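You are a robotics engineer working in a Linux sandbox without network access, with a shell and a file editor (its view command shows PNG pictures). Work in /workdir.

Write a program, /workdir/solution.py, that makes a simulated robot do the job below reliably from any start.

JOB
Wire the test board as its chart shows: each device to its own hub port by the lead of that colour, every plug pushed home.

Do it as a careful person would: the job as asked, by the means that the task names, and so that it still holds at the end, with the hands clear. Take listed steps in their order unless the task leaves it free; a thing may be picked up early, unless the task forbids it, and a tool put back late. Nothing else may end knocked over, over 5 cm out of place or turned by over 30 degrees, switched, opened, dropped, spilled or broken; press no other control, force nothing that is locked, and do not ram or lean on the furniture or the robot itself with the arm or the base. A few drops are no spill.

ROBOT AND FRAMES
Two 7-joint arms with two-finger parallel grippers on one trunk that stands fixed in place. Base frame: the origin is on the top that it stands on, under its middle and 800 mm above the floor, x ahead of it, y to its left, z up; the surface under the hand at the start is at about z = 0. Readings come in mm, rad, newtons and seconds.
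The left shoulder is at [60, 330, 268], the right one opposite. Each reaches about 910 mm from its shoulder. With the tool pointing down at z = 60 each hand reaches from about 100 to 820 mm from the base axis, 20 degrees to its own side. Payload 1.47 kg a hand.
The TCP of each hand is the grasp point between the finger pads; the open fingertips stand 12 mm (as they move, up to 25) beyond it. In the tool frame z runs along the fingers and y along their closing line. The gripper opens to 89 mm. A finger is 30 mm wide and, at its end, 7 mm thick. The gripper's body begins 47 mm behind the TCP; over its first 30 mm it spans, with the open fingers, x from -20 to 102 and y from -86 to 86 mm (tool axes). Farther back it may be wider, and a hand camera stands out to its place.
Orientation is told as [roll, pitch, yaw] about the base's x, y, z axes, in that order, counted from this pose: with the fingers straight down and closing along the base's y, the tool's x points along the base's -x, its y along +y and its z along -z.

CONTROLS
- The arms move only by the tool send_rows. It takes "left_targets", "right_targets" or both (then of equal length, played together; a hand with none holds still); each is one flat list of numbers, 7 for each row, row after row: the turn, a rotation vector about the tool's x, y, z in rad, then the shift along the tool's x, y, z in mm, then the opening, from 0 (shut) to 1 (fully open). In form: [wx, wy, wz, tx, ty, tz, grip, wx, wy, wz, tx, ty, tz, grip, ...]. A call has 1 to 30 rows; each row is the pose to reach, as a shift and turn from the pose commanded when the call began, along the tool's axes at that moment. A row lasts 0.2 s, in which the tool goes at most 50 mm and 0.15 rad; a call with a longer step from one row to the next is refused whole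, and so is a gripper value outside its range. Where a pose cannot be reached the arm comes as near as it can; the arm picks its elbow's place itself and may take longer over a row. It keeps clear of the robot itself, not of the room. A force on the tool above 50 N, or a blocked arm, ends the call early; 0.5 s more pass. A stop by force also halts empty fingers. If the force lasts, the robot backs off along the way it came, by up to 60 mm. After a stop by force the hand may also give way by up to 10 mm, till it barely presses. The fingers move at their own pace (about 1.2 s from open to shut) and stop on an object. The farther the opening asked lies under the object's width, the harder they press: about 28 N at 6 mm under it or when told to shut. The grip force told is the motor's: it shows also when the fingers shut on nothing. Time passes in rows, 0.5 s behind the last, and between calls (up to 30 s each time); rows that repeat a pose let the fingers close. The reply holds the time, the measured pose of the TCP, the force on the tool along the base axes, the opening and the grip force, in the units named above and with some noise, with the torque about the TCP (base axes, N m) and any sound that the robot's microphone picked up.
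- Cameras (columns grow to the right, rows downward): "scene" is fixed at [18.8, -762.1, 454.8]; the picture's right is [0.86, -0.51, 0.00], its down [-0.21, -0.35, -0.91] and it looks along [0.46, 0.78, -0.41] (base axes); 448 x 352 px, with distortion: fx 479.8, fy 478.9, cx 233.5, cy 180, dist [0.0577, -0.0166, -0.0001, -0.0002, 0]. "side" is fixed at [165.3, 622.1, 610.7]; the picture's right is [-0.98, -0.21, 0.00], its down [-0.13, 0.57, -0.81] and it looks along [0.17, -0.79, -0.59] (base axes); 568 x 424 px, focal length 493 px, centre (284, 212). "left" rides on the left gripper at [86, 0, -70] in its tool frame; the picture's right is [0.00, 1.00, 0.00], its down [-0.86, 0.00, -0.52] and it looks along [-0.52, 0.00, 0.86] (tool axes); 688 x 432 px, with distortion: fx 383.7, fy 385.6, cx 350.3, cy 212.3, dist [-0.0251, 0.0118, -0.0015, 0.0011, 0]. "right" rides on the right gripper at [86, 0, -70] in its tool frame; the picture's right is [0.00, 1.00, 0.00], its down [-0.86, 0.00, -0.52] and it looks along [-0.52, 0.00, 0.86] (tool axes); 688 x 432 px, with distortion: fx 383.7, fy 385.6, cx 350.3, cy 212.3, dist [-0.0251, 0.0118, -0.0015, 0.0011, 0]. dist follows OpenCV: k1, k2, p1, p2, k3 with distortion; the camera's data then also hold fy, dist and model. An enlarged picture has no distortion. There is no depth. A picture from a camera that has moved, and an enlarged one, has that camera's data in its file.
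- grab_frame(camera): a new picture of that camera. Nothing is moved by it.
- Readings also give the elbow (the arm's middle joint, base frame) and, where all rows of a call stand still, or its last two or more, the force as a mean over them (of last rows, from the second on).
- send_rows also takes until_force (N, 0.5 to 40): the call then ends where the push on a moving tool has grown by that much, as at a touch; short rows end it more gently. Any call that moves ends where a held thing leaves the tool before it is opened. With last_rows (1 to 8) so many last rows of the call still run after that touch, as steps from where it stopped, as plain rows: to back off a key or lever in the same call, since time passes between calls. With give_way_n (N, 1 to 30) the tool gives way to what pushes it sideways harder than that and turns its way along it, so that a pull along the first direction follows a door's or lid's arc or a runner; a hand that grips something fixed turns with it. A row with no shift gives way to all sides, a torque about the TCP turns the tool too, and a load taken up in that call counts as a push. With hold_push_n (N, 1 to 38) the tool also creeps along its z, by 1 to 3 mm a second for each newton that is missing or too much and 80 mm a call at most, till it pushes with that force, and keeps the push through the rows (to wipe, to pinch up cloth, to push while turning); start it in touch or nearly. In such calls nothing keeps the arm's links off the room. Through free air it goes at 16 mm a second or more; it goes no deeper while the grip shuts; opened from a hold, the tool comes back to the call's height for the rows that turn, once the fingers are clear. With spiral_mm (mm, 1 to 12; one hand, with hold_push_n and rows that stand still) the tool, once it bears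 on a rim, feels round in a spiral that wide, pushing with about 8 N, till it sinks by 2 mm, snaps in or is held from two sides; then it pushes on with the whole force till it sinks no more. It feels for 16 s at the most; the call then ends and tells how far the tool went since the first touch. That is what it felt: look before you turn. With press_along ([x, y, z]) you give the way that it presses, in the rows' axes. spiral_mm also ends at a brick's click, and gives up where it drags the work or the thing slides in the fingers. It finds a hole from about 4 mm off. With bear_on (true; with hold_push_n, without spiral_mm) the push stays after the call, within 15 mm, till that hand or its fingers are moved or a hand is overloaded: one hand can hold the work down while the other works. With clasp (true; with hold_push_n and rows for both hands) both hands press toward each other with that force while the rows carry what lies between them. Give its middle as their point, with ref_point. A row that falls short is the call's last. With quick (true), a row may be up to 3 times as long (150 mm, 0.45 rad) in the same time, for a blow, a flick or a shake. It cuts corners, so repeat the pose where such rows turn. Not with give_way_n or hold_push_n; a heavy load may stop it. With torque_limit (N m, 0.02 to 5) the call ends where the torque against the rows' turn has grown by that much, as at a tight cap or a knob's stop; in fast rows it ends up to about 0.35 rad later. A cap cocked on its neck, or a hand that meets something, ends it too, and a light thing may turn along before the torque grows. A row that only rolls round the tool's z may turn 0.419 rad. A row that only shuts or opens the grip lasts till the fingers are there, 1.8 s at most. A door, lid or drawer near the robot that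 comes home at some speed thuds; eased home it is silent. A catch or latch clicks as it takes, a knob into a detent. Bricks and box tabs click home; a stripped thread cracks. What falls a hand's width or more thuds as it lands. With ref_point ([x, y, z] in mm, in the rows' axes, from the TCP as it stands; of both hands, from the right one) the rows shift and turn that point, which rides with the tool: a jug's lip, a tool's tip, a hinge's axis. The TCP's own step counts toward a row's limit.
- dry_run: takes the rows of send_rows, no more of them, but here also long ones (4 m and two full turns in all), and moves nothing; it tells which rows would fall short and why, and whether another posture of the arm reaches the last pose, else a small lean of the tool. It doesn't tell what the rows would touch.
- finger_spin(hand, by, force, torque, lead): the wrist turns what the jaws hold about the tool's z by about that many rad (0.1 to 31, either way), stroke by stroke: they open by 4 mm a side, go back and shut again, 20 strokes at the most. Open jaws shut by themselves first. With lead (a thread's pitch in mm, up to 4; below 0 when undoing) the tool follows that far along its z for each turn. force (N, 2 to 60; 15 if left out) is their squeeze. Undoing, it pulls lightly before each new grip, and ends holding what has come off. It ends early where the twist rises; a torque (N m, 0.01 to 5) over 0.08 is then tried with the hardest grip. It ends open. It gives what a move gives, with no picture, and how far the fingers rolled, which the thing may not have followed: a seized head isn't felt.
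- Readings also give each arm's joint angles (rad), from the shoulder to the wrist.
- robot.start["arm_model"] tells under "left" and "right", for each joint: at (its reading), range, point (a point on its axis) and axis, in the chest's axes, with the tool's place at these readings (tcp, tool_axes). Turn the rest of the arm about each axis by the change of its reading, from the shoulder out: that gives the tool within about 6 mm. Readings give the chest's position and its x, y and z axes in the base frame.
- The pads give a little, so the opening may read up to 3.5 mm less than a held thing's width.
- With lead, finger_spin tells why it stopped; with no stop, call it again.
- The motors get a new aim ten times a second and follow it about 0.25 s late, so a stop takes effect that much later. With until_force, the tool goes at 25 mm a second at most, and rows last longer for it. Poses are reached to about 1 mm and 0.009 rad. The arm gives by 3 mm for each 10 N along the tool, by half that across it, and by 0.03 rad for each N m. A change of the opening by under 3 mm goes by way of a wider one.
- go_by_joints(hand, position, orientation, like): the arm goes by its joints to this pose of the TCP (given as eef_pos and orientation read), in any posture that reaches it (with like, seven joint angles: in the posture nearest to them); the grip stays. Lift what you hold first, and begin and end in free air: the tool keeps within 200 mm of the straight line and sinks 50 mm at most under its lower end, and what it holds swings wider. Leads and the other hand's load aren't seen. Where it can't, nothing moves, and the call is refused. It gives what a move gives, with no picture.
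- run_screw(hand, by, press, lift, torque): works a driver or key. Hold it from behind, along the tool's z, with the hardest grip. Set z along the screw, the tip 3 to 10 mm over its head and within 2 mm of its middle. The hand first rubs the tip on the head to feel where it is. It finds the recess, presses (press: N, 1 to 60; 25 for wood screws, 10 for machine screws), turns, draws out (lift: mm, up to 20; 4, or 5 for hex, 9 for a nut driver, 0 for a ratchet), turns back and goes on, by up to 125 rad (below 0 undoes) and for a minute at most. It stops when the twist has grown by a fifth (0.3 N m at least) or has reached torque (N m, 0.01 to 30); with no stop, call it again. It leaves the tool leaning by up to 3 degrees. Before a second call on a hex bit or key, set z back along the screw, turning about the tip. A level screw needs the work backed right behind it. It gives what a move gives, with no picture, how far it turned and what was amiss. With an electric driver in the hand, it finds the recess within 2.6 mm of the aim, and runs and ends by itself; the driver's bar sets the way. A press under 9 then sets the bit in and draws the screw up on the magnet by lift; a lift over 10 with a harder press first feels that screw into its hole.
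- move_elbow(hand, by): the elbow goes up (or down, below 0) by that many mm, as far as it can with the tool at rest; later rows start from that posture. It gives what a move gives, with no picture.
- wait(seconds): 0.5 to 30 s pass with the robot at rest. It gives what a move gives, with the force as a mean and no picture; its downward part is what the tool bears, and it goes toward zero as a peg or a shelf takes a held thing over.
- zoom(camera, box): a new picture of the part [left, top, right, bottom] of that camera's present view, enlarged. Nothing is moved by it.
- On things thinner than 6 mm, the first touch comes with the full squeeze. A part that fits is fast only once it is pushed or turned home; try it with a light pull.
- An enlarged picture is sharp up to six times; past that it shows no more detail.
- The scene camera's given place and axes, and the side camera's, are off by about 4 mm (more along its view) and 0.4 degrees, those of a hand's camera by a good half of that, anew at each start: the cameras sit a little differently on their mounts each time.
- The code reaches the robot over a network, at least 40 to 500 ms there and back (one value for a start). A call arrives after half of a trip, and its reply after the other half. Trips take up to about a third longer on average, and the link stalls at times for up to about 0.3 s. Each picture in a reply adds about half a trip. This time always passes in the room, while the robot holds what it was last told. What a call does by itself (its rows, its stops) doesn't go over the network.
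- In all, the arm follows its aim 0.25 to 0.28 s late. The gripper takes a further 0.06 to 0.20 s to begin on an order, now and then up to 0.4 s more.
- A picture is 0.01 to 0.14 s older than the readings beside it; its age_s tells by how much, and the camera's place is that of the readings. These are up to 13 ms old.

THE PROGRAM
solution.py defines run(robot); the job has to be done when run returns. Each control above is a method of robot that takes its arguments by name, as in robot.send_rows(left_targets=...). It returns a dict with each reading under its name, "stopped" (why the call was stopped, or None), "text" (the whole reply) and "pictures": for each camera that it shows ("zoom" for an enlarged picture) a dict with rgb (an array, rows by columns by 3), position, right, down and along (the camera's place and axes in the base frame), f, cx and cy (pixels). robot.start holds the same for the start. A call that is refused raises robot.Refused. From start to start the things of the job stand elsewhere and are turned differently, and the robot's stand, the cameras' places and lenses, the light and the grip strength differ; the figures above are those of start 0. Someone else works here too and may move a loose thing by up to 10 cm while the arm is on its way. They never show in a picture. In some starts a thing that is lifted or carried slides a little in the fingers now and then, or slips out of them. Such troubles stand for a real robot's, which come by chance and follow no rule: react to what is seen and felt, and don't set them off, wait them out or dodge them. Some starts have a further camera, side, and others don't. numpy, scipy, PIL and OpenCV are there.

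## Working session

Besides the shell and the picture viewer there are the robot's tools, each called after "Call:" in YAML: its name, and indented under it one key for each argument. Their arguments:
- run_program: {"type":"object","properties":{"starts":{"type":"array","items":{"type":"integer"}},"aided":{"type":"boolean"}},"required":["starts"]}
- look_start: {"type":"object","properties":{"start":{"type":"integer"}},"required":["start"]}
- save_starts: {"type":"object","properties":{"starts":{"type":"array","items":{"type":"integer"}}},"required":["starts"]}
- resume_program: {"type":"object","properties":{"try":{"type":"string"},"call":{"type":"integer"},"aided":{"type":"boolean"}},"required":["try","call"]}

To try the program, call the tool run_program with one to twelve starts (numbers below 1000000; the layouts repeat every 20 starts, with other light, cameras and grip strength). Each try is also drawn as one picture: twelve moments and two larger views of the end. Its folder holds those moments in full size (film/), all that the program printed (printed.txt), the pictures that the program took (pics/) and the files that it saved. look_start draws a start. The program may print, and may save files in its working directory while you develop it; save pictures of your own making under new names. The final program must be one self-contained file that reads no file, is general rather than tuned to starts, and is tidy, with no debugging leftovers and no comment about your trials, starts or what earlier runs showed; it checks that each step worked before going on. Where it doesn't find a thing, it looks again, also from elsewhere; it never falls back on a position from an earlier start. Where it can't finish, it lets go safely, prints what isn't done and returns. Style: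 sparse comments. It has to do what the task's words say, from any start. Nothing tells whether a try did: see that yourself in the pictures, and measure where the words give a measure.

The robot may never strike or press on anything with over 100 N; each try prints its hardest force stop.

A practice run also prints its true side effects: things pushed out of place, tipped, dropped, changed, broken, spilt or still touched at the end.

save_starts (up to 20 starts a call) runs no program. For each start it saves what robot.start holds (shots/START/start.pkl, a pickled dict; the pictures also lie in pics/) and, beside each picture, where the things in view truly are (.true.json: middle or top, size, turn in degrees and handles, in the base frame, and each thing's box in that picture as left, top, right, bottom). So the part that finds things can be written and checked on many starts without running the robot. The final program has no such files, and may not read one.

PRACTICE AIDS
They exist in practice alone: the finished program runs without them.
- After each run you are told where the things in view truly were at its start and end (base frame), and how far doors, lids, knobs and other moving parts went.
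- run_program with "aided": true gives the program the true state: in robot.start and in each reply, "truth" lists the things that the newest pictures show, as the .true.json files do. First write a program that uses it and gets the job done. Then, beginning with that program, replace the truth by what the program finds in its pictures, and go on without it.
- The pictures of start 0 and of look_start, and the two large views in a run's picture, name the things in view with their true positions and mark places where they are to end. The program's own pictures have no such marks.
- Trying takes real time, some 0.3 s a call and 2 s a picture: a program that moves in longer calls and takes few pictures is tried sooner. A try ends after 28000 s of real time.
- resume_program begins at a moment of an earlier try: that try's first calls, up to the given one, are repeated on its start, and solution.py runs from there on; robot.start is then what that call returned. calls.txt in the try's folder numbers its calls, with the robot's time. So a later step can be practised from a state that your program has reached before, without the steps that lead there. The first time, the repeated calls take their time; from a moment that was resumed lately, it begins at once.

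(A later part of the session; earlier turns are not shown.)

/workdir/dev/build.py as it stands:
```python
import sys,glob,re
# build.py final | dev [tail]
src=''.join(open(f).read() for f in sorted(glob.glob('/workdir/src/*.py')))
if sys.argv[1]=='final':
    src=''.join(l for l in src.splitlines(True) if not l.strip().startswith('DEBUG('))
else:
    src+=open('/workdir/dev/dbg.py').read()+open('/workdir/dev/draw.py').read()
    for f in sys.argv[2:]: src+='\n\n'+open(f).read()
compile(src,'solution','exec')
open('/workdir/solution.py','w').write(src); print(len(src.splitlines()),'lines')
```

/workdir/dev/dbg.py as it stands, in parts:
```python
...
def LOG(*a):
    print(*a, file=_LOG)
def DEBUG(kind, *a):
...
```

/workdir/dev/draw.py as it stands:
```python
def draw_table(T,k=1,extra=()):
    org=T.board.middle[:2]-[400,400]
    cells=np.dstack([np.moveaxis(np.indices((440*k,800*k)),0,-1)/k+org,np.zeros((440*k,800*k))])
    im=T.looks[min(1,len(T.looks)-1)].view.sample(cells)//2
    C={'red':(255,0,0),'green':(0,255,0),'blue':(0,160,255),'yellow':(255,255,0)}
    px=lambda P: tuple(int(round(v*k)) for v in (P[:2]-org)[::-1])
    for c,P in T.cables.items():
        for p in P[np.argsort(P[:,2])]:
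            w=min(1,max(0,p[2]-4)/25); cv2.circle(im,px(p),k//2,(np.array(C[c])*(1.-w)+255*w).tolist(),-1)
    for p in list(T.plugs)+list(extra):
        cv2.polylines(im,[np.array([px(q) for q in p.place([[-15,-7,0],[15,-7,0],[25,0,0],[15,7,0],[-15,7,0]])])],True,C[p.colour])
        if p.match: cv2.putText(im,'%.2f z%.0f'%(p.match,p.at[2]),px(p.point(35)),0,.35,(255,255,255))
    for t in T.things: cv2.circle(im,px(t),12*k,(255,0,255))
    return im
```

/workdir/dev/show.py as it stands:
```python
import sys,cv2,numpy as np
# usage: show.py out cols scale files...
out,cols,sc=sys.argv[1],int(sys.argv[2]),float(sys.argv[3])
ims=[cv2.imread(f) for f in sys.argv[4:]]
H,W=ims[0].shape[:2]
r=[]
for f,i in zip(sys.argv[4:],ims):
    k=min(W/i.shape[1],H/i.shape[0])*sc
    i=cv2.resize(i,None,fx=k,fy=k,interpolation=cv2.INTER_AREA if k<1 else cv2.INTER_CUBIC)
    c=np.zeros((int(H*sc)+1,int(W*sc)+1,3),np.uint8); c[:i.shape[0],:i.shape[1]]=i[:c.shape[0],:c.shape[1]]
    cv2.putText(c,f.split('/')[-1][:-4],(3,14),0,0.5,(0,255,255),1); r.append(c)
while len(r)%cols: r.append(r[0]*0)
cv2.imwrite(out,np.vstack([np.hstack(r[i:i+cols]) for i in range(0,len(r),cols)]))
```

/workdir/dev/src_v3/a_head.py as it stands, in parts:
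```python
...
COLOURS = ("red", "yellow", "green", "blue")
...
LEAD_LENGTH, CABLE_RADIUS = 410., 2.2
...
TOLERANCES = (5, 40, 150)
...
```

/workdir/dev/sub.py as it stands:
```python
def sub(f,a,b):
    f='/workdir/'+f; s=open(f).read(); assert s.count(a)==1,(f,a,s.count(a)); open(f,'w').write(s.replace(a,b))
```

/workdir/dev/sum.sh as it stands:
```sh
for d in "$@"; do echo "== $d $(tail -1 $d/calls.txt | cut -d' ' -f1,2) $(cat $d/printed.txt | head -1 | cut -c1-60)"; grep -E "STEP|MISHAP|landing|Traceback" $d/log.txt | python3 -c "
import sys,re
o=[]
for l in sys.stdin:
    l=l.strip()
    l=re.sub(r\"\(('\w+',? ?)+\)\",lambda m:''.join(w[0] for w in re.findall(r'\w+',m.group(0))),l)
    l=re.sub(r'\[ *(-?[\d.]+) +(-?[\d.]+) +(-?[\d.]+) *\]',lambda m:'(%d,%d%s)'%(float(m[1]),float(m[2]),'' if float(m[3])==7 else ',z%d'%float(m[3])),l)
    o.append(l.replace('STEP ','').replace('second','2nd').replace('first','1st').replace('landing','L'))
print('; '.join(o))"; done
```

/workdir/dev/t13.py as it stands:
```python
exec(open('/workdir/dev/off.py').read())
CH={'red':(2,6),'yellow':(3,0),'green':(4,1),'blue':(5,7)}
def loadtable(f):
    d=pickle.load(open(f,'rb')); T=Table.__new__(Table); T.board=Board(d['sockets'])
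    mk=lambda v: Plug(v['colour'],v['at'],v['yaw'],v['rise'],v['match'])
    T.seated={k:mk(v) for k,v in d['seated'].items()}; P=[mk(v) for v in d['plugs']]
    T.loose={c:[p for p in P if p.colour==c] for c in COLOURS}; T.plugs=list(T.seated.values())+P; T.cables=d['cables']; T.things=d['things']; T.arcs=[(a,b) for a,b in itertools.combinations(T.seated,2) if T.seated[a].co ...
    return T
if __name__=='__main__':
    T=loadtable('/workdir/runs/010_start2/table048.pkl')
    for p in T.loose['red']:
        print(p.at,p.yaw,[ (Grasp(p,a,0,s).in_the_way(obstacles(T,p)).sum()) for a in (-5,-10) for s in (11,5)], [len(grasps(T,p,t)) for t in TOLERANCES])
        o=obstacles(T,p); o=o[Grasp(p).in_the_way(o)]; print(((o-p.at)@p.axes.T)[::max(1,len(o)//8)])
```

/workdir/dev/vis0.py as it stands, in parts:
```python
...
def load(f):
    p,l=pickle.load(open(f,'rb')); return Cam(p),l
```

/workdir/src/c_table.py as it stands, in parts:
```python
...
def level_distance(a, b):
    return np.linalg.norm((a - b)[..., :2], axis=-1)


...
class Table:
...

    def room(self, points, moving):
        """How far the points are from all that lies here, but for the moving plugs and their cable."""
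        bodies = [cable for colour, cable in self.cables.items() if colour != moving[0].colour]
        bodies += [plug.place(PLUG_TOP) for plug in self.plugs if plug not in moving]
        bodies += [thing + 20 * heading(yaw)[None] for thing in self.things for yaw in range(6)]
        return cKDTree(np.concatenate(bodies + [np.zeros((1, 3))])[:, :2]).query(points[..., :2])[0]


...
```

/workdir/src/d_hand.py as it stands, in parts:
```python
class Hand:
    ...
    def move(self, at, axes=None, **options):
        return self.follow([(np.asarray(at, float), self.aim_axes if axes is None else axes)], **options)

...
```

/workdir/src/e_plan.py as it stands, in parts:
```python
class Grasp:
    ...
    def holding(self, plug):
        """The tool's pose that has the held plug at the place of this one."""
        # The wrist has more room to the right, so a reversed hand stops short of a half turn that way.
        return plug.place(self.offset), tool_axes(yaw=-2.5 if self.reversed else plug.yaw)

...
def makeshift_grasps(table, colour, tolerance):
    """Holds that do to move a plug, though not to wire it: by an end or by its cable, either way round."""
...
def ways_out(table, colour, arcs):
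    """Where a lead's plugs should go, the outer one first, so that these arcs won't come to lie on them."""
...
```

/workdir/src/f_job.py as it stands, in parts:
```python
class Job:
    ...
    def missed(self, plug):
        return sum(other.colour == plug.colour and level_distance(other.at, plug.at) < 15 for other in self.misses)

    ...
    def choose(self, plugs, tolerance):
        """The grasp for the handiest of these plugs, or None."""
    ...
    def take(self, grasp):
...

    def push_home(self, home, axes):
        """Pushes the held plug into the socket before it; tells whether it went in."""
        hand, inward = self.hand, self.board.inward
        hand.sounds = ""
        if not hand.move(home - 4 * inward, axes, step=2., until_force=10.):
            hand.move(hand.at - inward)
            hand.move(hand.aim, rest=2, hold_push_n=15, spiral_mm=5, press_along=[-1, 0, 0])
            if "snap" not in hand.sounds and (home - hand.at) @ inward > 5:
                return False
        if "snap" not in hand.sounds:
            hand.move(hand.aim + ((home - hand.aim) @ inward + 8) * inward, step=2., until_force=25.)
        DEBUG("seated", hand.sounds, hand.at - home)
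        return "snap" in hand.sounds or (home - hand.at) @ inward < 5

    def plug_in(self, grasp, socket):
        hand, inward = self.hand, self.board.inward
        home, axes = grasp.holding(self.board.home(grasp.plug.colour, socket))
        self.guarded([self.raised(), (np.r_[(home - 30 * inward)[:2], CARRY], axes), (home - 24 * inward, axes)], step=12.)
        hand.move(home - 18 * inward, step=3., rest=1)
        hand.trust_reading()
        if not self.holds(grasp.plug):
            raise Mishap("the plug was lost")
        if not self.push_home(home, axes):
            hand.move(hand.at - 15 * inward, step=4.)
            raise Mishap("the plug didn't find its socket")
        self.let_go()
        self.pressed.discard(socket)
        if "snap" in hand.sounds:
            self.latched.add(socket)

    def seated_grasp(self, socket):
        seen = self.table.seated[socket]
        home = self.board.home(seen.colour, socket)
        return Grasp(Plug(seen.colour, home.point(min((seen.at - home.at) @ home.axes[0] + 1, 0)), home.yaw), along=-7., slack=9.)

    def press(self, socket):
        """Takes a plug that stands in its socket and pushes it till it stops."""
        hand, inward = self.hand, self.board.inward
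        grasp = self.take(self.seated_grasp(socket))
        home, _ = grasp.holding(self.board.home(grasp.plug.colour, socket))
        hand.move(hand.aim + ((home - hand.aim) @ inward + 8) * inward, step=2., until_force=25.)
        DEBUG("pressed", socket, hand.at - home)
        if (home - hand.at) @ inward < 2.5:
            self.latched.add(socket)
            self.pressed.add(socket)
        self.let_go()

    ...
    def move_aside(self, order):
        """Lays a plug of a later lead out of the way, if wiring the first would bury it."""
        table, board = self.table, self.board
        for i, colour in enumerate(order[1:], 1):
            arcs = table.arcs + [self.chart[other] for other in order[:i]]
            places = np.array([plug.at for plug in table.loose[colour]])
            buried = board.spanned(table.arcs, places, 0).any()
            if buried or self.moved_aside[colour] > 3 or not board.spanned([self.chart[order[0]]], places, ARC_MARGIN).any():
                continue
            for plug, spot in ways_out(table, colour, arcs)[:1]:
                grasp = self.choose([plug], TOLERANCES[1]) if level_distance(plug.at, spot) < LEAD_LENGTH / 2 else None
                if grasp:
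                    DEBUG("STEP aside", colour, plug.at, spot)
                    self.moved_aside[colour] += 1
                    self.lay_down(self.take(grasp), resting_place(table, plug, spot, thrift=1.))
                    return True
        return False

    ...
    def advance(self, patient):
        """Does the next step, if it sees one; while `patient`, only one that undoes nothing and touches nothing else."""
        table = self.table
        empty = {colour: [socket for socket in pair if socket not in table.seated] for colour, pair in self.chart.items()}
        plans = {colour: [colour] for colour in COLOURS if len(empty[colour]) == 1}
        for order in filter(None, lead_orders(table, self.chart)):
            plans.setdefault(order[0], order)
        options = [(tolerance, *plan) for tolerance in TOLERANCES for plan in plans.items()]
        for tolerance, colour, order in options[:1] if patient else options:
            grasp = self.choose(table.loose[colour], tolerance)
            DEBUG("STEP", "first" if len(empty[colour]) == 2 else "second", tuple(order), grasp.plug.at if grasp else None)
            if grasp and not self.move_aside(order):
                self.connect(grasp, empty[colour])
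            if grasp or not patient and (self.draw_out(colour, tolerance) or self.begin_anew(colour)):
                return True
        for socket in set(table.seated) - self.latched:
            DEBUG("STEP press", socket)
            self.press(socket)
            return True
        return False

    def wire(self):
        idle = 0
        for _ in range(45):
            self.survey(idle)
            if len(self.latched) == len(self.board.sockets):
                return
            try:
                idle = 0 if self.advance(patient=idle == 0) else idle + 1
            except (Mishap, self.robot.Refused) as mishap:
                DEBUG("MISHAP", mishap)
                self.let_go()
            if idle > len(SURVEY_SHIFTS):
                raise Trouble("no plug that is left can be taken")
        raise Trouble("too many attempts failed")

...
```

```bash
cd /workdir && cat > /tmp/p6.py <<'EOF'
exec(open('/workdir/dev/sub.py').read())
f='src/f_job.py'
s=open(f).read()
a=s.index('    def push_home(');b=s.index('    def plug_in(')
s=s[:a]+'''    def short_of(self, home):
        return (home - self.hand.at) @ self.board.inward

    def push(self, home):
        hand, inward = self.hand, self.board.inward
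        hand.move(hand.aim + ((home - hand.aim) @ inward + 8) * inward, step=2., until_force=25.)

    def push_home(self, home, axes):
        """Pushes the held plug into the socket before it, feeling for the hole if need be; tells whether it went in."""
        hand, inward = self.hand, self.board.inward
        hand.sounds = ""
        if hand.move(home - 4 * inward, axes, step=2., until_force=10.):
            self.push(home)
        if "snap" not in hand.sounds and self.short_of(home) > 5:
            hand.move(hand.at - 2 * inward, axes)
            hand.move(hand.aim, rest=2, hold_push_n=15, spiral_mm=5, press_along=[-1, 0, 0])
            if "snap" not in hand.sounds and self.short_of(home) < 7:
                self.push(home)
        DEBUG("seated", hand.sounds, hand.at - home)
        return "snap" in hand.sounds or self.short_of(home) < 5

'''+s[b:]
open(f,'w').write(s)
sub(f,'''        hand, inward = self.hand, self.board.inward
        grasp = self.take(self.seated_grasp(socket))
        home, _ = grasp.holding(self.board.home(grasp.plug.colour, socket))
        hand.move(hand.aim + ((home - hand.aim) @ inward + 8) * inward, step=2., until_force=25.)
        DEBUG("pressed", socket, hand.at - home)
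        if (home - hand.at) @ inward < 2.5:
''','''        grasp = self.take(self.seated_grasp(socket))
        home, _ = grasp.holding(self.board.home(grasp.plug.colour, socket))
        self.push(home)
        DEBUG("pressed", socket, self.hand.at - home)
        if self.short_of(home) < 2.5:
''')
sub(f,'''        for socket in set(table.seated) - self.latched:
            DEBUG("STEP press", socket)
            self.press(socket)
            return True
        return False
''','''        doubtful = set(table.seated) - self.latched
        if not doubtful or patient and any(empty.values()):
            return False
        DEBUG("STEP press", min(doubtful))
        self.press(min(doubtful, key=lambda socket: self.missed(table.seated[socket])))
        return True
''')
sub(f,"for _ in range(45):","for _ in range(60):")
EOF
python3 /tmp/p6.py; cat > dev/x3.py <<'EOF'
_plug_in = Job.plug_in
def _off(self, grasp, socket):
    import os, re
    if not hasattr(self, 'rng'):
        self.rng = np.random.default_rng(int(re.search(r'start(\d+)', os.getcwd()).group(1))); self.count = 0
    self.count += 1
    if self.count < 10:
        a, r = self.rng.uniform(0, 6.28), self.rng.uniform(1, 5)
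        d = np.array([self.rng.uniform(-3, 3), r * np.cos(a), r * np.sin(a)])
        LOG('OFFSET', d.round(1), round(r, 1))
        grasp.offset += d
    return _plug_in(self, grasp, socket)
Job.plug_in = _off
EOF
python3 dev/build.py dev dev/x3.py
```

```text
1263 lines
```

Call:
run_program:
  starts: [220,228,235]
  aided: true

```text
start 220: the program ran to its end; ended at 681 s after 266 calls; force stops 0; side effects: none; picture: runs/018_start220/film.png
truly, at the start (base frame, mm): green lead middle [210.0, 193.0, 3.0]; green plug middle [338.0, 163.0, 7.0], turned -118.0 degrees; green plug middle [308.0, 106.0, 7.0], turned -118.0 degrees; red lead middle [212.0, -13.0, 5.0]; red plug middle [334.0, 17.0, 7.0], turned -95.0 degrees; red plug middle [342.0, -48.0, 7.0], turned -90.0 degrees; blue lead middle [238.0, -72.0, 3.0]; blue plug middle [365.0, -91.0, 7.0], turned -117.0 degrees; blue plug middle [342.0, -155.0, 7.0], turned -111.0 degrees; yellow lead middle [266.0, -226.0, 3.0]; yellow plug middle [396.0, -213.0, 7.0], turned -98.0 degrees; yellow plug middle [387.0, -277.0, 7.0], turned -98.0 degrees; blue chip capsule middle [162.0, 215.0, 6.0], turned 180.0 degrees; brass ballast ring middle [172.0, 265.0, 6.0], turned 180.0 degrees
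truly, at the end (base frame, mm): green lead middle [329.0, 12.0, 29.0]; green plug middle [438.0, -79.0, 40.0], turned -91.0 degrees; green plug middle [438.0, 80.0, 40.0], turned -150.0 degrees; red lead middle [322.0, -103.0, 22.0]; red plug middle [439.0, -3.0, 40.0], turned -90.0 degrees; red plug middle [438.0, -200.0, 41.0], turned -21.0 degrees; blue lead middle [319.0, -203.0, 20.0]; blue plug middle [438.0, -117.0, 41.0], turned -89.0 degrees; blue plug middle [438.0, -285.0, 40.0], turned -89.0 degrees; yellow lead middle [323.0, 52.0, 22.0]; yellow plug middle [438.0, 165.0, 41.0], turned -90.0 degrees; yellow plug middle [439.0, -41.0, 40.0], turned -90.0 degrees; carrier leaflet middle [449.0, 520.0, 133.0], turned -90.0 degrees; red funnel insert middle [230.0, 445.0, 14.0], turned 180.0 degrees; ribbed carrier foot middle [197.0, 510.0, 9.0], turned 180.0 degrees
All four leads are wired as the chart shows, every plug pushed home.

start 228: the program ran to its end; ended at 916 s after 369 calls; force stops 0; side effects: none; picture: runs/018_start228/film.png
truly, at the start (base frame, mm): green lead middle [233.0, 56.0, 3.0]; green plug middle [331.0, 141.0, 7.0], turned -63.0 degrees; green plug middle [360.0, 84.0, 7.0], turned -63.0 degrees; red lead middle [275.0, -42.0, 3.0]; red plug middle [392.0, 17.0, 7.0], turned -78.0 degrees; red plug middle [406.0, -46.0, 7.0], turned -78.0 degrees; blue lead middle [234.0, -199.0, 5.0]; blue plug middle [332.0, -111.0, 7.0], turned -59.0 degrees; blue plug middle [360.0, -170.0, 7.0], turned -62.0 degrees; yellow lead middle [275.0, -271.0, 3.0]; yellow plug middle [404.0, -254.0, 7.0], turned -96.0 degrees; yellow plug middle [398.0, -317.0, 7.0], turned -94.0 degrees
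truly, at the end (base frame, mm): green lead middle [318.0, 0.0, 19.0]; green plug middle [439.0, 80.0, 40.0], turned -90.0 degrees; green plug middle [438.0, -79.0, 41.0], turned -90.0 degrees; red lead middle [329.0, -100.0, 30.0]; red plug middle [439.0, -3.0, 40.0], turned 112.0 degrees; red plug middle [438.0, -200.0, 39.0], turned 89.0 degrees; blue lead middle [319.0, -201.0, 18.0]; blue plug middle [439.0, -117.0, 40.0], turned -90.0 degrees; blue plug middle [438.0, -285.0, 39.0], turned -90.0 degrees; yellow lead middle [323.0, 60.0, 22.0]; yellow plug middle [439.0, 165.0, 40.0], turned -90.0 degrees; yellow plug middle [439.0, -41.0, 40.0], turned -90.0 degrees; carrier leaflet middle [449.0, 520.0, 133.0], turned -90.0 degrees; blue chip capsule middle [162.0, 215.0, 6.0], turned 180.0 degrees; red funnel insert middle [230.0, 445.0, 14.0], turned 180.0 degrees; brass ballast ring middle [172.0, 265.0, 6.0], turned 180.0 degrees
All four leads are wired as the chart shows, every plug pushed home.

start 235: the program ran to its end; ended at 689 s after 245 calls; force stops 0; side effects: none; picture: runs/018_start235/film.png
truly, at the start (base frame, mm): green lead middle [235.0, 134.0, 3.0]; green plug middle [353.0, 190.0, 7.0], turned -79.0 degrees; green plug middle [365.0, 127.0, 7.0], turned -79.0 degrees; red lead middle [281.0, 19.0, 3.0]; red plug middle [411.0, 35.0, 7.0], turned -97.0 degrees; red plug middle [403.0, -28.0, 7.0], turned -97.0 degrees; blue lead middle [222.0, -83.0, 3.0]; blue plug middle [353.0, -83.0, 7.0], turned -104.0 degrees; blue plug middle [337.0, -145.0, 7.0], turned -104.0 degrees; yellow lead middle [214.0, -270.0, 3.0]; yellow plug middle [338.0, -231.0, 7.0], turned -86.0 degrees; yellow plug middle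 [342.0, -295.0, 7.0], turned -86.0 degrees; blue chip capsule middle [162.0, 215.0, 6.0], turned 180.0 degrees; brass ballast ring middle [172.0, 265.0, 6.0], turned 180.0 degrees
truly, at the end (base frame, mm): green lead middle [329.0, 12.0, 29.0]; green plug middle [438.0, -79.0, 41.0], turned -91.0 degrees; green plug middle [439.0, 80.0, 40.0], turned 118.0 degrees; red lead middle [321.0, -102.0, 21.0]; red plug middle [438.0, -3.0, 41.0], turned -90.0 degrees; red plug middle [438.0, -200.0, 41.0], turned -90.0 degrees; blue lead middle [319.0, -201.0, 18.0]; blue plug middle [438.0, -117.0, 41.0], turned -90.0 degrees; blue plug middle [439.0, -285.0, 40.0], turned -90.0 degrees; yellow lead middle [324.0, 51.0, 22.0]; yellow plug middle [439.0, 165.0, 40.0], turned -90.0 degrees; yellow plug middle [439.0, -41.0, 40.0], turned -90.0 degrees; carrier leaflet middle [449.0, 520.0, 133.0], turned -90.0 degrees; red funnel insert middle [230.0, 445.0, 14.0], turned 180.0 degrees; numbered carrier body middle [168.0, 442.0, 15.0], turned -160.0 degrees; ribbed carrier foot middle [197.0, 510.0, 9.0], turned 180.0 degrees
All four leads are wired as the chart shows, every plug pushed home.
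```

```bash
cd /workdir; for s in 220 228 235; do echo == $s; grep -E "OFFSET|^seated|spiral_mm|MISHAP|STEP press|^pressed" runs/018_start$s/log.txt | sed -e 's/.*spiral_mm.*first touch: \([^]]*\]\).*/ SPIRAL \1/' -e 's/.*spiral_mm.*/ SPIRAL/' -e 's/  */ /g' | tr '\n' ' ' | sed 's/OFFSET/\n/g' | cut -c1-260; echo; done
```

```text
== 220

 [ 2.4 1.3 -1.1] 1.7  SPIRAL [7.3, -1.4, 0.7] seated heard: snap [-1.11 -2.78 0.84] 
 [ 1.6 2. -1.2] 2.3  SPIRAL [7.4, -0.9, 1.5] seated heard: snap [-0.63 -2.99 1.57] 
 [ 2.1 -4.2 -2.5] 4.9  SPIRAL [9.9, 3.2, 4.6] seated heard: snap [-0.55 3.48 3.35] 
 [-1.4 1.2 1.9] 2.2 seated heard: snap [ 2.08 -1.02 -2. ] 
 [ 1.7 1.1 -1.9] 2.2  SPIRAL [8.4, -0.1, 2.2] seated heard: snap [ 0.36 -1.42 2.9 ] 
 [-1.6 2.8 -3.4] 4.4  SPIRAL [7.0, -4.0, 3.6] seated heard: snap [ 1.48 -2.52 4.31] 
 [ 0. -3.5 -2.6] 4.3  SPIRAL [10.3, 4.3, 4.1] seated heard: snap [1.84 3.58 1.98] 
 [1.3 0. 3.5] 3.5  SPIRAL [6.7, -0.3, 0.1] seated [-3.12 1.14 0.57] STEP press 0 pressed 0 [ 0.52 -0.15 0.5 ] 

== 228

 [ 0. -1.5 -2.4] 2.8 seated heard: snap [1.41 0.68 0.53] 
 [-1.1 -0.8 3.9] 4.0 seated heard: snap [ 2.32 0.47 -3.52] 
 [-2.4 -3.9 2.9] 4.9 seated [-1.98 0.29 -3.85] 
 [-0.6 3.3 -0.4] 3.3 seated [-2.35 -0.11 -3.68] 
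 [-2.5 -1. -0.5] 1.1 seated [ 0.79 0.15 -4.61] MISHAP the hand was stopped 
 [1. 0.7 3.9] 3.9 seated [-3.95 1.79 -3.25] 
 [ 2.5 -1.5 -4.4] 4.7  SPIRAL [9.7, 0.6, 3.0] seated heard: snap [0.12 1.61 3.75] 
 [0.7 0.6 3.1] 3.2 seated heard: snap [ 0.11 -0.74 -2.76] 
 [-0.7 -0.4 -2. ] 2.1 seated heard: snap [1.38 0.2 0.99] seated heard: snap [ 0.81 -0.3 -0.42] seated heard: snap [ 1.08 0.02 -0.52] STEP press 5 pressed 5 [ 1.3 -0.35 -1.2 ] STEP press 6 pressed 6 [-0.23 -0.63 -1.1 ] STEP press 7 pressed 7 [ 0.6 -0.41 -0.3 ] 

== 235

 [-2.6 -1.3 0. ] 1.3 seated heard: snap [ 3.29 1.64 -0.16] 
 [-0.9 3.7 2.7] 4.6  SPIRAL [7.0, -3.7, -1.6] seated heard: snap [ 0.98 -3.29 -2.37] 
 [ 0.7 1.3 -2.1] 2.4  SPIRAL [8.9, -1.0, 1.8] seated heard: snap [ 0.31 -1.69 2.61] 
 [ 0.3 0.5 -3.8] 3.8  SPIRAL [9.6, -0.1, 3.4] seated heard: snap [0.68 0.43 4.46] 
 [ 1.7 1.8 -0.1] 1.8  SPIRAL [7.1, 1.4, 1.6] seated heard: snap [-0.51 0.05 1.1 ] 
 [ 2.6 -2.1 -0.4] 2.1 seated heard: snap [-2.93 2.32 0.6 ] 
 [ 2.5 -1.3 -0.4] 1.3 seated heard: snap [-1.85 1.81 0.23] 
 [-2.4 0. 1.2] 1.2 seated heard: snap [ 2.04 0.47 -1.34] 
```

```bash
cd /workdir && bash dev/sum.sh runs/018_start228 | tail -1; grep -A5 "OFFSET \[-2.4 -3.9" runs/018_start228/log.txt | cut -c1-150; grep -A5 "OFFSET \[-0.6" runs/018_start228/log.txt | cut -c1-150;  grep -A5 "OFFSET \[-2.5" runs/018_start228/log.txt | cut -c1-150; grep -E "seat\? red" runs/018_start228/log.txt | sed -n 11,22p; grep -A7 "OFFSET \[1.3" runs/018_start220/log.txt | cut -c1-150; grep -E "seat\? yellow 0" runs/018_start220/log.txt | tail -2
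```

```text
1st brgy (360,-169); aside yellow (399,-317) (399,-384); 1st brgy (361,-169); aside yellow (405,-253) (405,-334); 1st brgy (359,-169); L 7 (344,-140) 0.5; 2nd b (319,-140); 1st rgy (406,-45); L 6 (344,-10) 0.67; 1st rgy (325,-18); L 6 (344,-10) 0.67; 1st rgy (328,-42); L 6 (344,-10) 0.67; 2nd r (312,-35); MISHAP the hand was stopped; 2nd r (312,-35); 2nd r (430,1); 1st gy (360,84); L 4 (345,78) 0.55; 2nd g (328,84); 1st y (386,-384); L 3 (345,167) 0.75; 2nd y (341,167); press 5; press 6; press 7
OFFSET [-2.4 -3.9  2.9] 4.9
   mv 295.7 r [ 408.3 -203.5   66.8] rpy [ 0.  0. -0.] err [ 0.5 -0.8  0.3] [-0.  0.  1.] F [ 0.4  0.7 -0.5] w 14.3 {'until_force': 4.0} 
   mv 296.9 r [ 414.3 -203.5   66.8] rpy [0. 0. 0.] err [-0.3 -0.1  0.7] [ 0. -0. -2.] F [0.1 0.3 0.4] w 14.3  
   mv 299.1 r [ 428.3 -203.5   66.8] rpy [-0.    0.01  0.  ] err [-1.6  0.5 -1.2] [ 1.  5. -1.] F [-3.7  1.5 -0.9] w 14.3 {'until_force': 10.0} 
   mv 301.0 r [ 440.3 -203.5   66.8] rpy [-0.01  0.03  0.01] err [-10.    0.3  -3.9] [ 5. 28. -8.] F [-18.7   0.8   3.3] w 14.3 {'until_force': 25.0} 
seated  [-1.98  0.29 -3.85]
OFFSET [-0.6  3.3 -0.4] 3.3
   mv 390.3 r [ 410.9 -196.3   63.8] rpy [ 0.    0.   -0.01] err [ 0.8 -0.1 -0.4] [-2. -0.  4.] F [ 0.5  0.7 -0.2] w 14.1 {'until_force': 4.0} 
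   mv 391.5 r [ 416.9 -196.3   63.8] rpy [ 0.   -0.   -0.01] err [ 0.4  0.3 -0.7] [-2. -2.  2.] F [ 0.  -0.4 -0.1] w 14.1  
   mv 393.6 r [ 430.9 -196.3   63.8] rpy [0.   0.01 0.01] err [-3.5 -0.3 -0.9] [-2.  7. -6.] F [-6.2 -0.3  1.4] w 14.1 {'until_force': 10.0} 
   mv 395.4 r [ 442.9 -196.3   63.8] rpy [-0.    0.03  0.01] err [-10.4  -0.1  -3.7] [ 3. 28. -6.] F [-19.2  -1.8   0.5] w 14.1 {'until_force': 25.0} 
seated  [-2.35 -0.11 -3.68]
OFFSET [-2.5 -1.  -0.5] 1.1
   mv 483.0 r [ 408.3 -200.5   63.5] rpy [ 0.  0. -0.] err [-0.8  0.7 -0.6] [-0.  0.  3.] F [ 0.6  0.4 -1.5] w 14.1 {'until_force': 4.0} 
   mv 484.4 r [ 414.3 -200.5   63.5] rpy [ 0. -0. -0.] err [-0.7 -0.1 -0.1] [ 0. -2.  1.] F [ 0.  -0.7 -0.5] w 14.1  
   mv 486.6 r [ 428.3 -200.5   63.5] rpy [0.   0.   0.01] err [-0.8  0.6 -0.1] [ 0.  4. -6.] F [-3.5  0.6 -0.2] w 14.1 {'until_force': 10.0} 
   mv 488.4 r [ 440.3 -200.6   63.5] rpy [-0.    0.02  0.01] err [-7.2  0.2 -4.6] [ 2. 21. -8.] F [-11.7   0.1  -2.5] w 14.1 {'until_force': 25.0} 
seated  [ 0.79  0.15 -4.61]
seat? red 2 -0.93 [ 57.7  -21.03 -48.  ]
seat? red 6 0.87 [-13.01  -1.32 -32.75]
seat? red 2 -0.93 [ 57.7  -21.03 -48.  ]
seat? red 6 0.89 [-26.23   3.69 -32.25]
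seat? red 2 -0.93 [ 57.7  -21.03 -48.  ]
seat? red 6 0.89 [-4.   -0.62 -2.88]
seat? red 2 -0.93 [ 58.12 -20.51 -48.  ]
seat? red 6 0.88 [-4.38 -0.5  -2.62]
seat? red 2 0.87 [ -9.68   4.28 -33.25]
seat? red 6 0.8 [-4.25 -0.49 -3.  ]
seat? red 2 0.86 [-0.75  0.12  0.62]
seat? red 6 0.89 [-4.38 -0.13 -2.38]
OFFSET [1.3 0.  3.5] 3.5
   mv 636.5 r [411.2 165.2  67.7] rpy [ 0. -0.  0.] err [ 0.7 -0.5 -1.6] [-3. -3. -1.] F [-0.4  0.1 -0.3] w 14.1 {'until_force': 4.0} 
   mv 637.8 r [417.2 165.2  67.7] rpy [ 0. -0.  0.] err [-0.1  0.  -0.1] [-2. -1. -1.] F [ 0.  -0.3 -0.8] w 14.1  
   mv 640.3 r [431.2 165.2  67.7] rpy [-0.    0.01 -0.  ] err [-6.7 -0.4 -1.9] [ 2. 10. -0.] F [-1.  -0.9 -2. ] w 14.1 {'until_force': 10.0} ["stopped
   mv 641.2 r [422.5 164.8  65.8] rpy [ 0.   -0.01 -0.01] err [0.6 0.9 3.6] [ -2. -10.   6.] F [ 0.7  0.2 -1.2] w 14.1  
   mv 644.4 r [422.8 165.3  67.6] rpy [-0.03  0.07 -0.01] err [8.7 0.5 0.3] [26. 75.  9.] F [-1.2 -1.3 -0.5] w 14.1 {'hold_push_n': 15, 'spiral_mm': 5
   mv 646.3 r [443.2 165.8  67.9] rpy [-0.04  0.09 -0.01] err [-11.1   0.5   0.4] [12. 19. -3.] F [-17.   -7.4   7.2] w 14.1 {'until_force': 25.0} 
seated  [-3.12  1.14  0.57]
seat? yellow 0 0.79 [-4.25 -1.13  1.88]
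seat? yellow 0 0.82 [ 1.38 -0.37  1.62]
```

Call:
save_starts:
  starts: [2000,2020,2040,2060,2080,2100,2120,2140,2160,2180,2200,2220,2240,2260,2280,2300,2320,2340,2360,2380]

```text
shots/2000: start.pkl, pics/000_scene.true.json, pics/000_right.true.json, pics/000_left.true.json, pics/000_side.true.json
shots/2020: start.pkl, pics/000_scene.true.json, pics/000_right.true.json, pics/000_left.true.json, pics/000_side.true.json
shots/2040: start.pkl, pics/000_scene.true.json, pics/000_right.true.json, pics/000_left.true.json, pics/000_side.true.json
shots/2060: start.pkl, pics/000_scene.true.json, pics/000_right.true.json, pics/000_left.true.json, pics/000_side.true.json
shots/2080: start.pkl, pics/000_scene.true.json, pics/000_right.true.json, pics/000_left.true.json, pics/000_side.true.json
shots/2100: start.pkl, pics/000_scene.true.json, pics/000_right.true.json, pics/000_left.true.json, pics/000_side.true.json
shots/2120: start.pkl, pics/000_scene.true.json, pics/000_right.true.json, pics/000_left.true.json, pics/000_side.true.json
shots/2140: start.pkl, pics/000_scene.true.json, pics/000_right.true.json, pics/000_left.true.json, pics/000_side.true.json
shots/2160: start.pkl, pics/000_scene.true.json, pics/000_right.true.json, pics/000_left.true.json, pics/000_side.true.json
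shots/2180: start.pkl, pics/000_scene.true.json, pics/000_right.true.json, pics/000_left.true.json, pics/000_side.true.json
shots/2200: start.pkl, pics/000_scene.true.json, pics/000_right.true.json, pics/000_left.true.json, pics/000_side.true.json
shots/2220: start.pkl, pics/000_scene.true.json, pics/000_right.true.json, pics/000_left.true.json, pics/000_side.true.json
shots/2240: start.pkl, pics/000_scene.true.json, pics/000_right.true.json, pics/000_left.true.json, pics/000_side.true.json
shots/2260: start.pkl, pics/000_scene.true.json, pics/000_right.true.json, pics/000_left.true.json, pics/000_side.true.json
shots/2280: start.pkl, pics/000_scene.true.json, pics/000_right.true.json, pics/000_left.true.json, pics/000_side.true.json
shots/2300: start.pkl, pics/000_scene.true.json, pics/000_right.true.json, pics/000_left.true.json, pics/000_side.true.json
shots/2320: start.pkl, pics/000_scene.true.json, pics/000_right.true.json, pics/000_left.true.json, pics/000_side.true.json
shots/2340: start.pkl, pics/000_scene.true.json, pics/000_right.true.json, pics/000_left.true.json, pics/000_side.true.json
shots/2360: start.pkl, pics/000_scene.true.json, pics/000_right.true.json, pics/000_left.true.json, pics/000_side.true.json
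shots/2380: start.pkl, pics/000_scene.true.json, pics/000_right.true.json, pics/000_left.true.json, pics/000_side.true.json
```

```bash
cd /workdir; ls shots | tr '\n' ' '; ls -R shots/2000
```

```text
0 1 10 11 12 13 14 15 16 17 18 19 2 2000 2020 2040 2060 2080 2100 2120 2140 2160 2180 2200 2220 2240 2260 2280 2300 2320 2340 2360 2380 3 4 5 6 7 8 9 shots/2000:
pics
start.pkl

shots/2000/pics:
000_left.json
000_left.png
000_left.true.json
000_right.json
000_right.png
000_right.true.json
000_scene.json
000_scene.png
000_scene.true.json
000_side.json
000_side.png
000_side.true.json
```

```bash
cd /workdir && cat > dev/t18.py <<'EOF'
import cv2,numpy as np,glob,sys
rows=[]
for d in sorted(glob.glob('/workdir/shots/[2-9]???')):
    im=cv2.imread(d+'/pics/000_right.png')[...,::-1].astype(np.float32)
    g=im.mean(2); m=im[:300].reshape(-1,3).mean(0)
    hp=g-cv2.GaussianBlur(g,(0,0),1.)
    rows.append((int(d.split('/')[-1]),m.mean(),m[0]/m[1],m[2]/m[1],np.median(abs(hp)),np.percentile(abs(hp),99.7)/m.mean()*100))
R=np.array(rows); np.set_printoptions(suppress=True,precision=2,linewidth=200)
print(len(R)); print('min',R.min(0)); print('med',np.median(R,0)); print('max',R.max(0))
for i,n in enumerate(['bright','r/g','b/g','noise','sharp'],1):
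    o=np.argsort(R[:,i]); print(n,'low',[(int(R[j,0]),round(R[j,i],2)) for j in o[:3]],'high',[(int(R[j,0]),round(R[j,i],2)) for j in o[-3:]])
EOF
python3 dev/t18.py | sed 's/np.float64//g'; python3 dev/show.py v/a.png 5 0.4 shots/2[0-3]?0/pics/000_right.png
```

```text
20
min [2000.    103.9     1.1     1.24    0.49   12.25]
med [2190.    116.21    1.15    1.34    0.56   28.18]
max [2380.    131.31    1.28    1.41    0.59   43.05]
bright low [(2340, (103.9)), (2260, (105.24)), (2360, (105.46))] high [(2020, (122.35)), (2320, (125.46)), (2100, (131.31))]
r/g low [(2140, (1.1)), (2020, (1.1)), (2200, (1.1))] high [(2220, (1.19)), (2340, (1.2)), (2360, (1.28))]
b/g low [(2200, (1.24)), (2000, (1.27)), (2360, (1.28))] high [(2260, (1.36)), (2300, (1.39)), (2160, (1.41))]
noise low [(2160, (0.49)), (2060, (0.52)), (2040, (0.54))] high [(2180, (0.58)), (2320, (0.58)), (2280, (0.59))]
sharp low [(2160, (12.25)), (2240, (18.25)), (2300, (20.43))] high [(2380, (41.16)), (2340, (42.34)), (2280, (43.05))]
```

View /workdir/v/a.png

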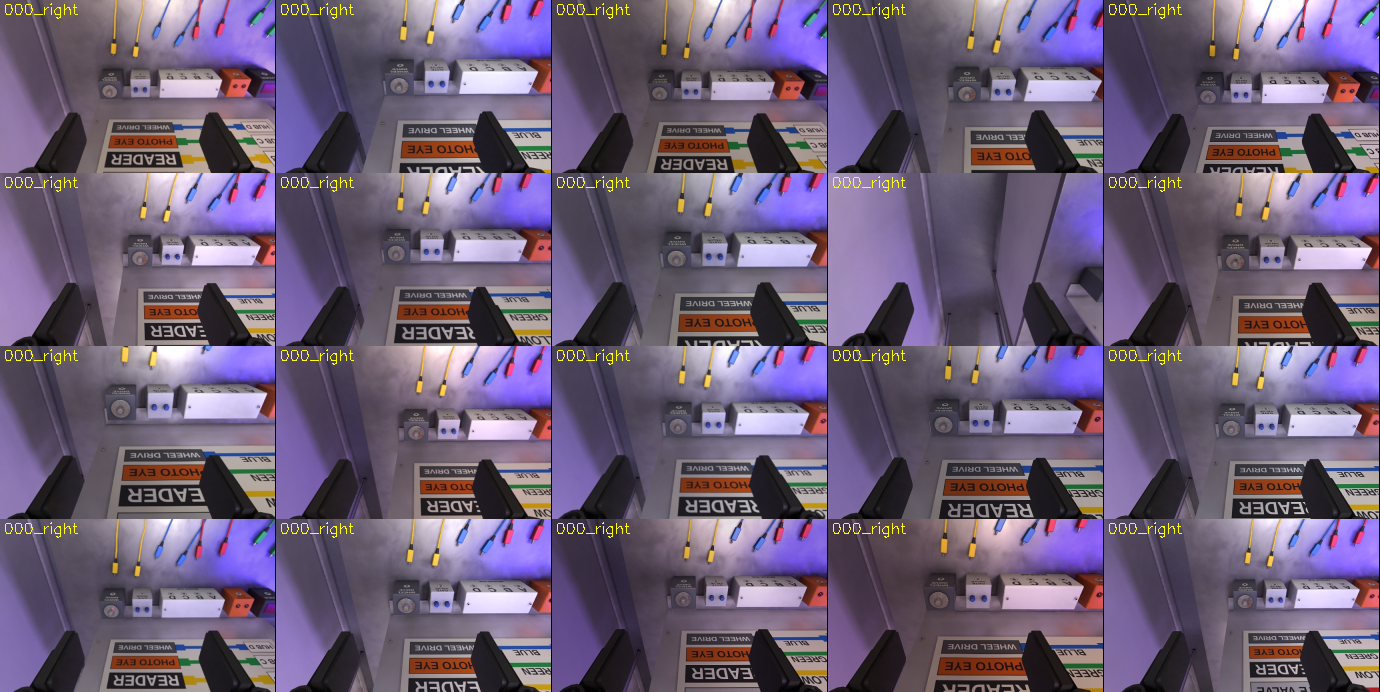

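```bash
cd /workdir && cat > dev/t19.py <<'EOF'
import pickle,glob,numpy as np,sys
np.set_printoptions(suppress=True,precision=2,linewidth=200)
R=[]
for d in sorted(glob.glob('/workdir/shots/*'),key=lambda d:int(d.split('/')[-1])):
    s=pickle.load(open(d+'/start.pkl','rb')); n=int(d.split('/')[-1])
    R.append(np.r_[n,s['right_eef_pos'],s['right_orientation'],s['left_eef_pos'],s['left_orientation'],s['pictures']['right']['f'],s['right_joint angles'][-1],s['chest position']])
R=np.array(R); med=np.median(R,0)
print('min',R.min(0)); print('med',med); print('max',R.max(0))
for r in R:
    if abs(r[1:4]-med[1:4]).max()>70 or abs(r[4:7]).max()>.1 or abs(r[10:13]).max()>.1 or abs(r[7:10]-med[7:10]).max()>110 or abs(r[14]-med[14])>1: print(r)
EOF
python3 dev/t19.py
```

```text
min [   0.   293.2 -655.8  277.6   -0.    -0.    -0.   316.3  -49.4  270.1   -0.    -0.    -0.   383.7   -2.7   -0.3   -0.2  267.8]
med [1009.5   379.35 -253.75  331.2     0.      0.      0.    383.15   84.8   329.55    0.      0.      0.    383.7    -2.42    0.      0.    268.  ]
max [2380.    438.1  -190.6   370.2     0.      0.      0.    494.7   151.3   377.5     0.      0.      0.    383.7     2.59    0.3     0.3   268.2 ]
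[  14.    351.9  -535.6   342.1     0.      0.      0.    316.3   -49.4   377.5     0.      0.      0.    383.7     2.42   -0.1     0.1   268.  ]
[  16.    391.3  -421.3   295.9     0.      0.      0.    494.7     4.7   334.      0.      0.      0.    383.7     2.59   -0.     -0.1   268.  ]
[  17.   423.3 -331.9  299.7    0.     0.    -0.   384.4   74.6  349.6    0.     0.     0.   383.7   -2.7    0.    -0.1  268.1]
[2160.    293.2  -655.8   288.6     0.      0.      0.    380.3    93.2   289.1     0.      0.      0.    383.7     1.98    0.3    -0.    268.  ]
[2180.    379.1  -265.5   308.6     0.     -0.     -0.    494.1    94.3   289.3     0.     -0.      0.    383.7    -2.42   -0.1     0.1   268.  ]
```

```bash
cd /workdir && cat > dev/t20.py <<'EOF'
src=open('/workdir/dev/t13.py').read().split("if __name__")[0]; exec(src)
import re
def ends(cable):
    cable=cable[:,:2]
    mid=np.array([cable[n].mean(0) for n in cKDTree(cable).query_ball_point(cable,8.)])
    return cable[np.linalg.norm(mid-cable,axis=1)>3]
out={}
for d in sorted(glob.glob('/workdir/runs/01[3478]_start*')):
    n=int(re.search(r'start(\d+)',d)[1]); f=sorted(glob.glob(d+'/table*.pkl'))[0]; T=loadtable(f); r=[]
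    for lo,up in itertools.permutations(COLOURS,2):
        tree=cKDTree(T.cables[up][:,:2]); near=tree.query(T.cables[lo][:,:2])[0].min()
        e=ends(T.cables[lo]); k=(tree.query(e)[0]<5.5).sum()
        if near<6: r.append('%s/%s:%d'%(up[0],lo[0],k))
    out.setdefault(n%20,[]).append(' '.join(r))
for k in sorted(out):
    if any(out[k]): print(k,' | '.join(out[k]))
EOF
python3 dev/t20.py
```

```text
0 b/r:0 r/b:0 | b/r:0 r/b:0
3 g/r:6 r/g:0 | g/r:10 r/g:0
4 b/y:0 y/b:7
5 g/r:3 r/g:3 | g/r:13 r/g:4
7 g/r:0 r/g:0
8 b/y:25 y/b:0 | b/y:29 y/b:0
9 g/r:8 g/y:0 b/y:0 r/g:6 y/g:0 y/b:0 | y/r:8 g/r:8 r/y:0 g/y:0 b/y:0 r/g:0 y/g:0 y/b:0
12 g/r:6 b/y:16 r/g:0 y/b:0 | g/r:10 b/y:25 r/g:0 y/b:0
13 g/r:0 b/y:18 r/g:21 y/b:27 | g/r:0 b/y:14 r/g:15 y/b:13
14 g/r:0 b/y:5 r/g:0 y/b:20 | y/r:0 g/r:0 r/y:2 g/y:2 b/y:1 r/g:0 y/g:0 y/b:12
16 g/r:10 r/g:0 | g/r:9 r/g:0
17 b/y:0 y/b:15 | b/y:0 y/b:12
18 b/y:5 y/b:0 | b/y:2 y/b:0 | b/y:5 y/b:0
```

```bash
cd /workdir && cat > /tmp/p7.py <<'EOF'
exec(open('/workdir/dev/sub.py').read())
sub('src/c_table.py','''    def room(self, points, moving):''','''    def entangles(self, plug, spot):
        """Whether carrying the plug there would take it over a cable that its own runs under."""
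        own = self.cables[plug.colour][:, :2]
        # Where a cable runs under another, it is seen to end.
        ends = [point for point, near in zip(own, cKDTree(own).query_ball_point(own, 8.))
                if level_distance(own[near].mean(0), point) > 3]
        others = [cKDTree(cable[:, :2]) for colour, cable in self.cables.items() if colour != plug.colour]
        return any(all(other.query(points)[0].min() < 6.5 for points in (ends, np.linspace(plug.at, spot)[:, :2]))
                   for other in others if ends)

    def room(self, points, moving):''')
sub('src/f_job.py','''                grasp = self.choose([plug], TOLERANCES[1]) if level_distance(plug.at, spot) < LEAD_LENGTH / 2 else None
                if grasp:
''','''                easy = level_distance(plug.at, spot) < LEAD_LENGTH / 2 and not table.entangles(plug, spot)
                grasp = easy and self.choose([plug], TOLERANCES[1])
                if grasp:
''')
EOF
python3 /tmp/p7.py; cat > dev/t21.py <<'EOF'
src=open('/workdir/dev/t13.py').read().split("if __name__")[0]; exec(src)
import re
out={}
for d in sorted(glob.glob('/workdir/runs/01[478]_start*')):
    n=int(re.search(r'start(\d+)',d)[1]); r=''
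    for f in sorted(glob.glob(d+'/table*.pkl'))[:2]:
        T=loadtable(f)
        for p,s in ways_out(T,'yellow',[CH[c] for c in ('blue','red','green')])[:1]: r+='YN'[1-T.entangles(p,s)]
    out.setdefault(n%20,[]).append(r)
print({k:out[k] for k in sorted(out)})
T.cables['yellow']=np.zeros((0,3)); print(T.entangles(T.loose['yellow'][0],np.zeros(3)))
T=loadtable(f); T.cables['blue']=np.zeros((0,3)); print(T.entangles(T.loose['yellow'][0],np.zeros(3)), len(makeshift_grasps(T,'blue',5)))
EOF
python3 dev/build.py dev; python3 dev/t21.py
```

```text
1259 lines
{0: ['NN'], 1: ['NN'], 3: ['NN', 'NN'], 5: ['NN', 'NN'], 7: ['NN'], 8: ['NN', 'NN'], 9: ['NN', 'NN'], 12: ['NN'], 13: ['NN'], 14: ['NN', 'NN'], 15: ['NN', 'NN'], 16: ['NN', 'NN'], 17: ['NN', 'NN'], 18: ['NY', 'NY']}
False
False 13
```

```bash
cd /workdir && python3 dev/build.py final && awk 'length>120{print FNR": "length": "$0}' solution.py | cut -c1-175; python3 -m pyflakes solution.py 2>&1 | head; python3 - <<'EOF'
import re
s=open('/workdir/solution.py').read()
for n in set(re.findall(r'def (\w+)',s))|set(re.findall(r'\b([A-Z][A-Z_]{2,})\b',s))|set(re.findall(r'self\.(\w+)',s)):
    if len(re.findall(r'\b%s\b'%n,s))<2: print('once',n)
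EOF
```

```text
1191 lines
289: 130:         port, device = (words(brightness(chart_view.sample(upright_plane(middle, yaw, half * unit, 9.5 * unit, 9.5 * unit, .25))))
413: 121:             return view.sample(points, votes) @ areas * (distance / np.linalg.norm(points[:, 0] - view.at, axis=1)) ** .5
534: 124:             level += np.argmax(np.take_along_axis(score, np.minimum(level[:, None] + np.arange(3), len(heights) - 1), 1), 1)
801: 122:         others = np.array([board.side(plug.at) for plug in table.plugs if plug.colour in loose and plug.colour != colour])
802: 129:         moves = [level_distance(plug.at, spot) / 600 + .3 * np.sum((others < board.side(plug.at)) != (others < board.side(spot)))
841: 135:         merit = 5 * sense * partner_side(table, plug)[1] - .15 * level_distance(board.spots, board.sockets[other] - 110 * board.inward)
912: 127:             for gap, side, z, toward, lift in ((170, 150, 330, 130, -.12), (165, 160, 250, 160, .08), (185, 170, 190, 30, .08),
913: 125:                                                (215, 0, 180, 0, .2), (185, -130, 190, -20, .08), (165, -130, 250, -150, .08),
941: 128:             hand.move(board.point(gap + back, side + aside, 370), tool_axes(0., pitch, board.yaw), opening=FULL_OPENING, rest=1)
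950: 128:                 if plug.match > (0 if socket in self.latched else .4) and -11 < along < 5 and abs(aside) < 4 and abs(above) < 7:
997: 124:         if not hand.follow([(grasp.above + 60 * UP, grasp.axes), (grasp.above, grasp.axes)], opening=grasp.opening, rest=2):
1058: 123:         self.guarded([self.raised(), (np.r_[(home - 30 * inward)[:2], CARRY], axes), (home - 24 * inward, axes)], step=12.)
1074: 130:         return Grasp(Plug(seen.colour, home.point(min((seen.at - home.at) @ home.axes[0] + 1, 0)), home.yaw), along=-7., slack=9.)
1113: 125:             if buried or self.moved_aside[colour] > 3 or not board.spanned([self.chart[order[0]]], places, ARC_MARGIN).any():
1143: 121:         """Does the next step, if it sees one; while `patient`, only one that undoes nothing and touches nothing else."""
1145: 122:         empty = {colour: [socket for socket in pair if socket not in table.seated] for colour, pair in self.chart.items()}
python3.13: No module named pyflakes
once TM_CCOEFF_NORMED
once INTER_AREA
once INTER_LINEAR
```

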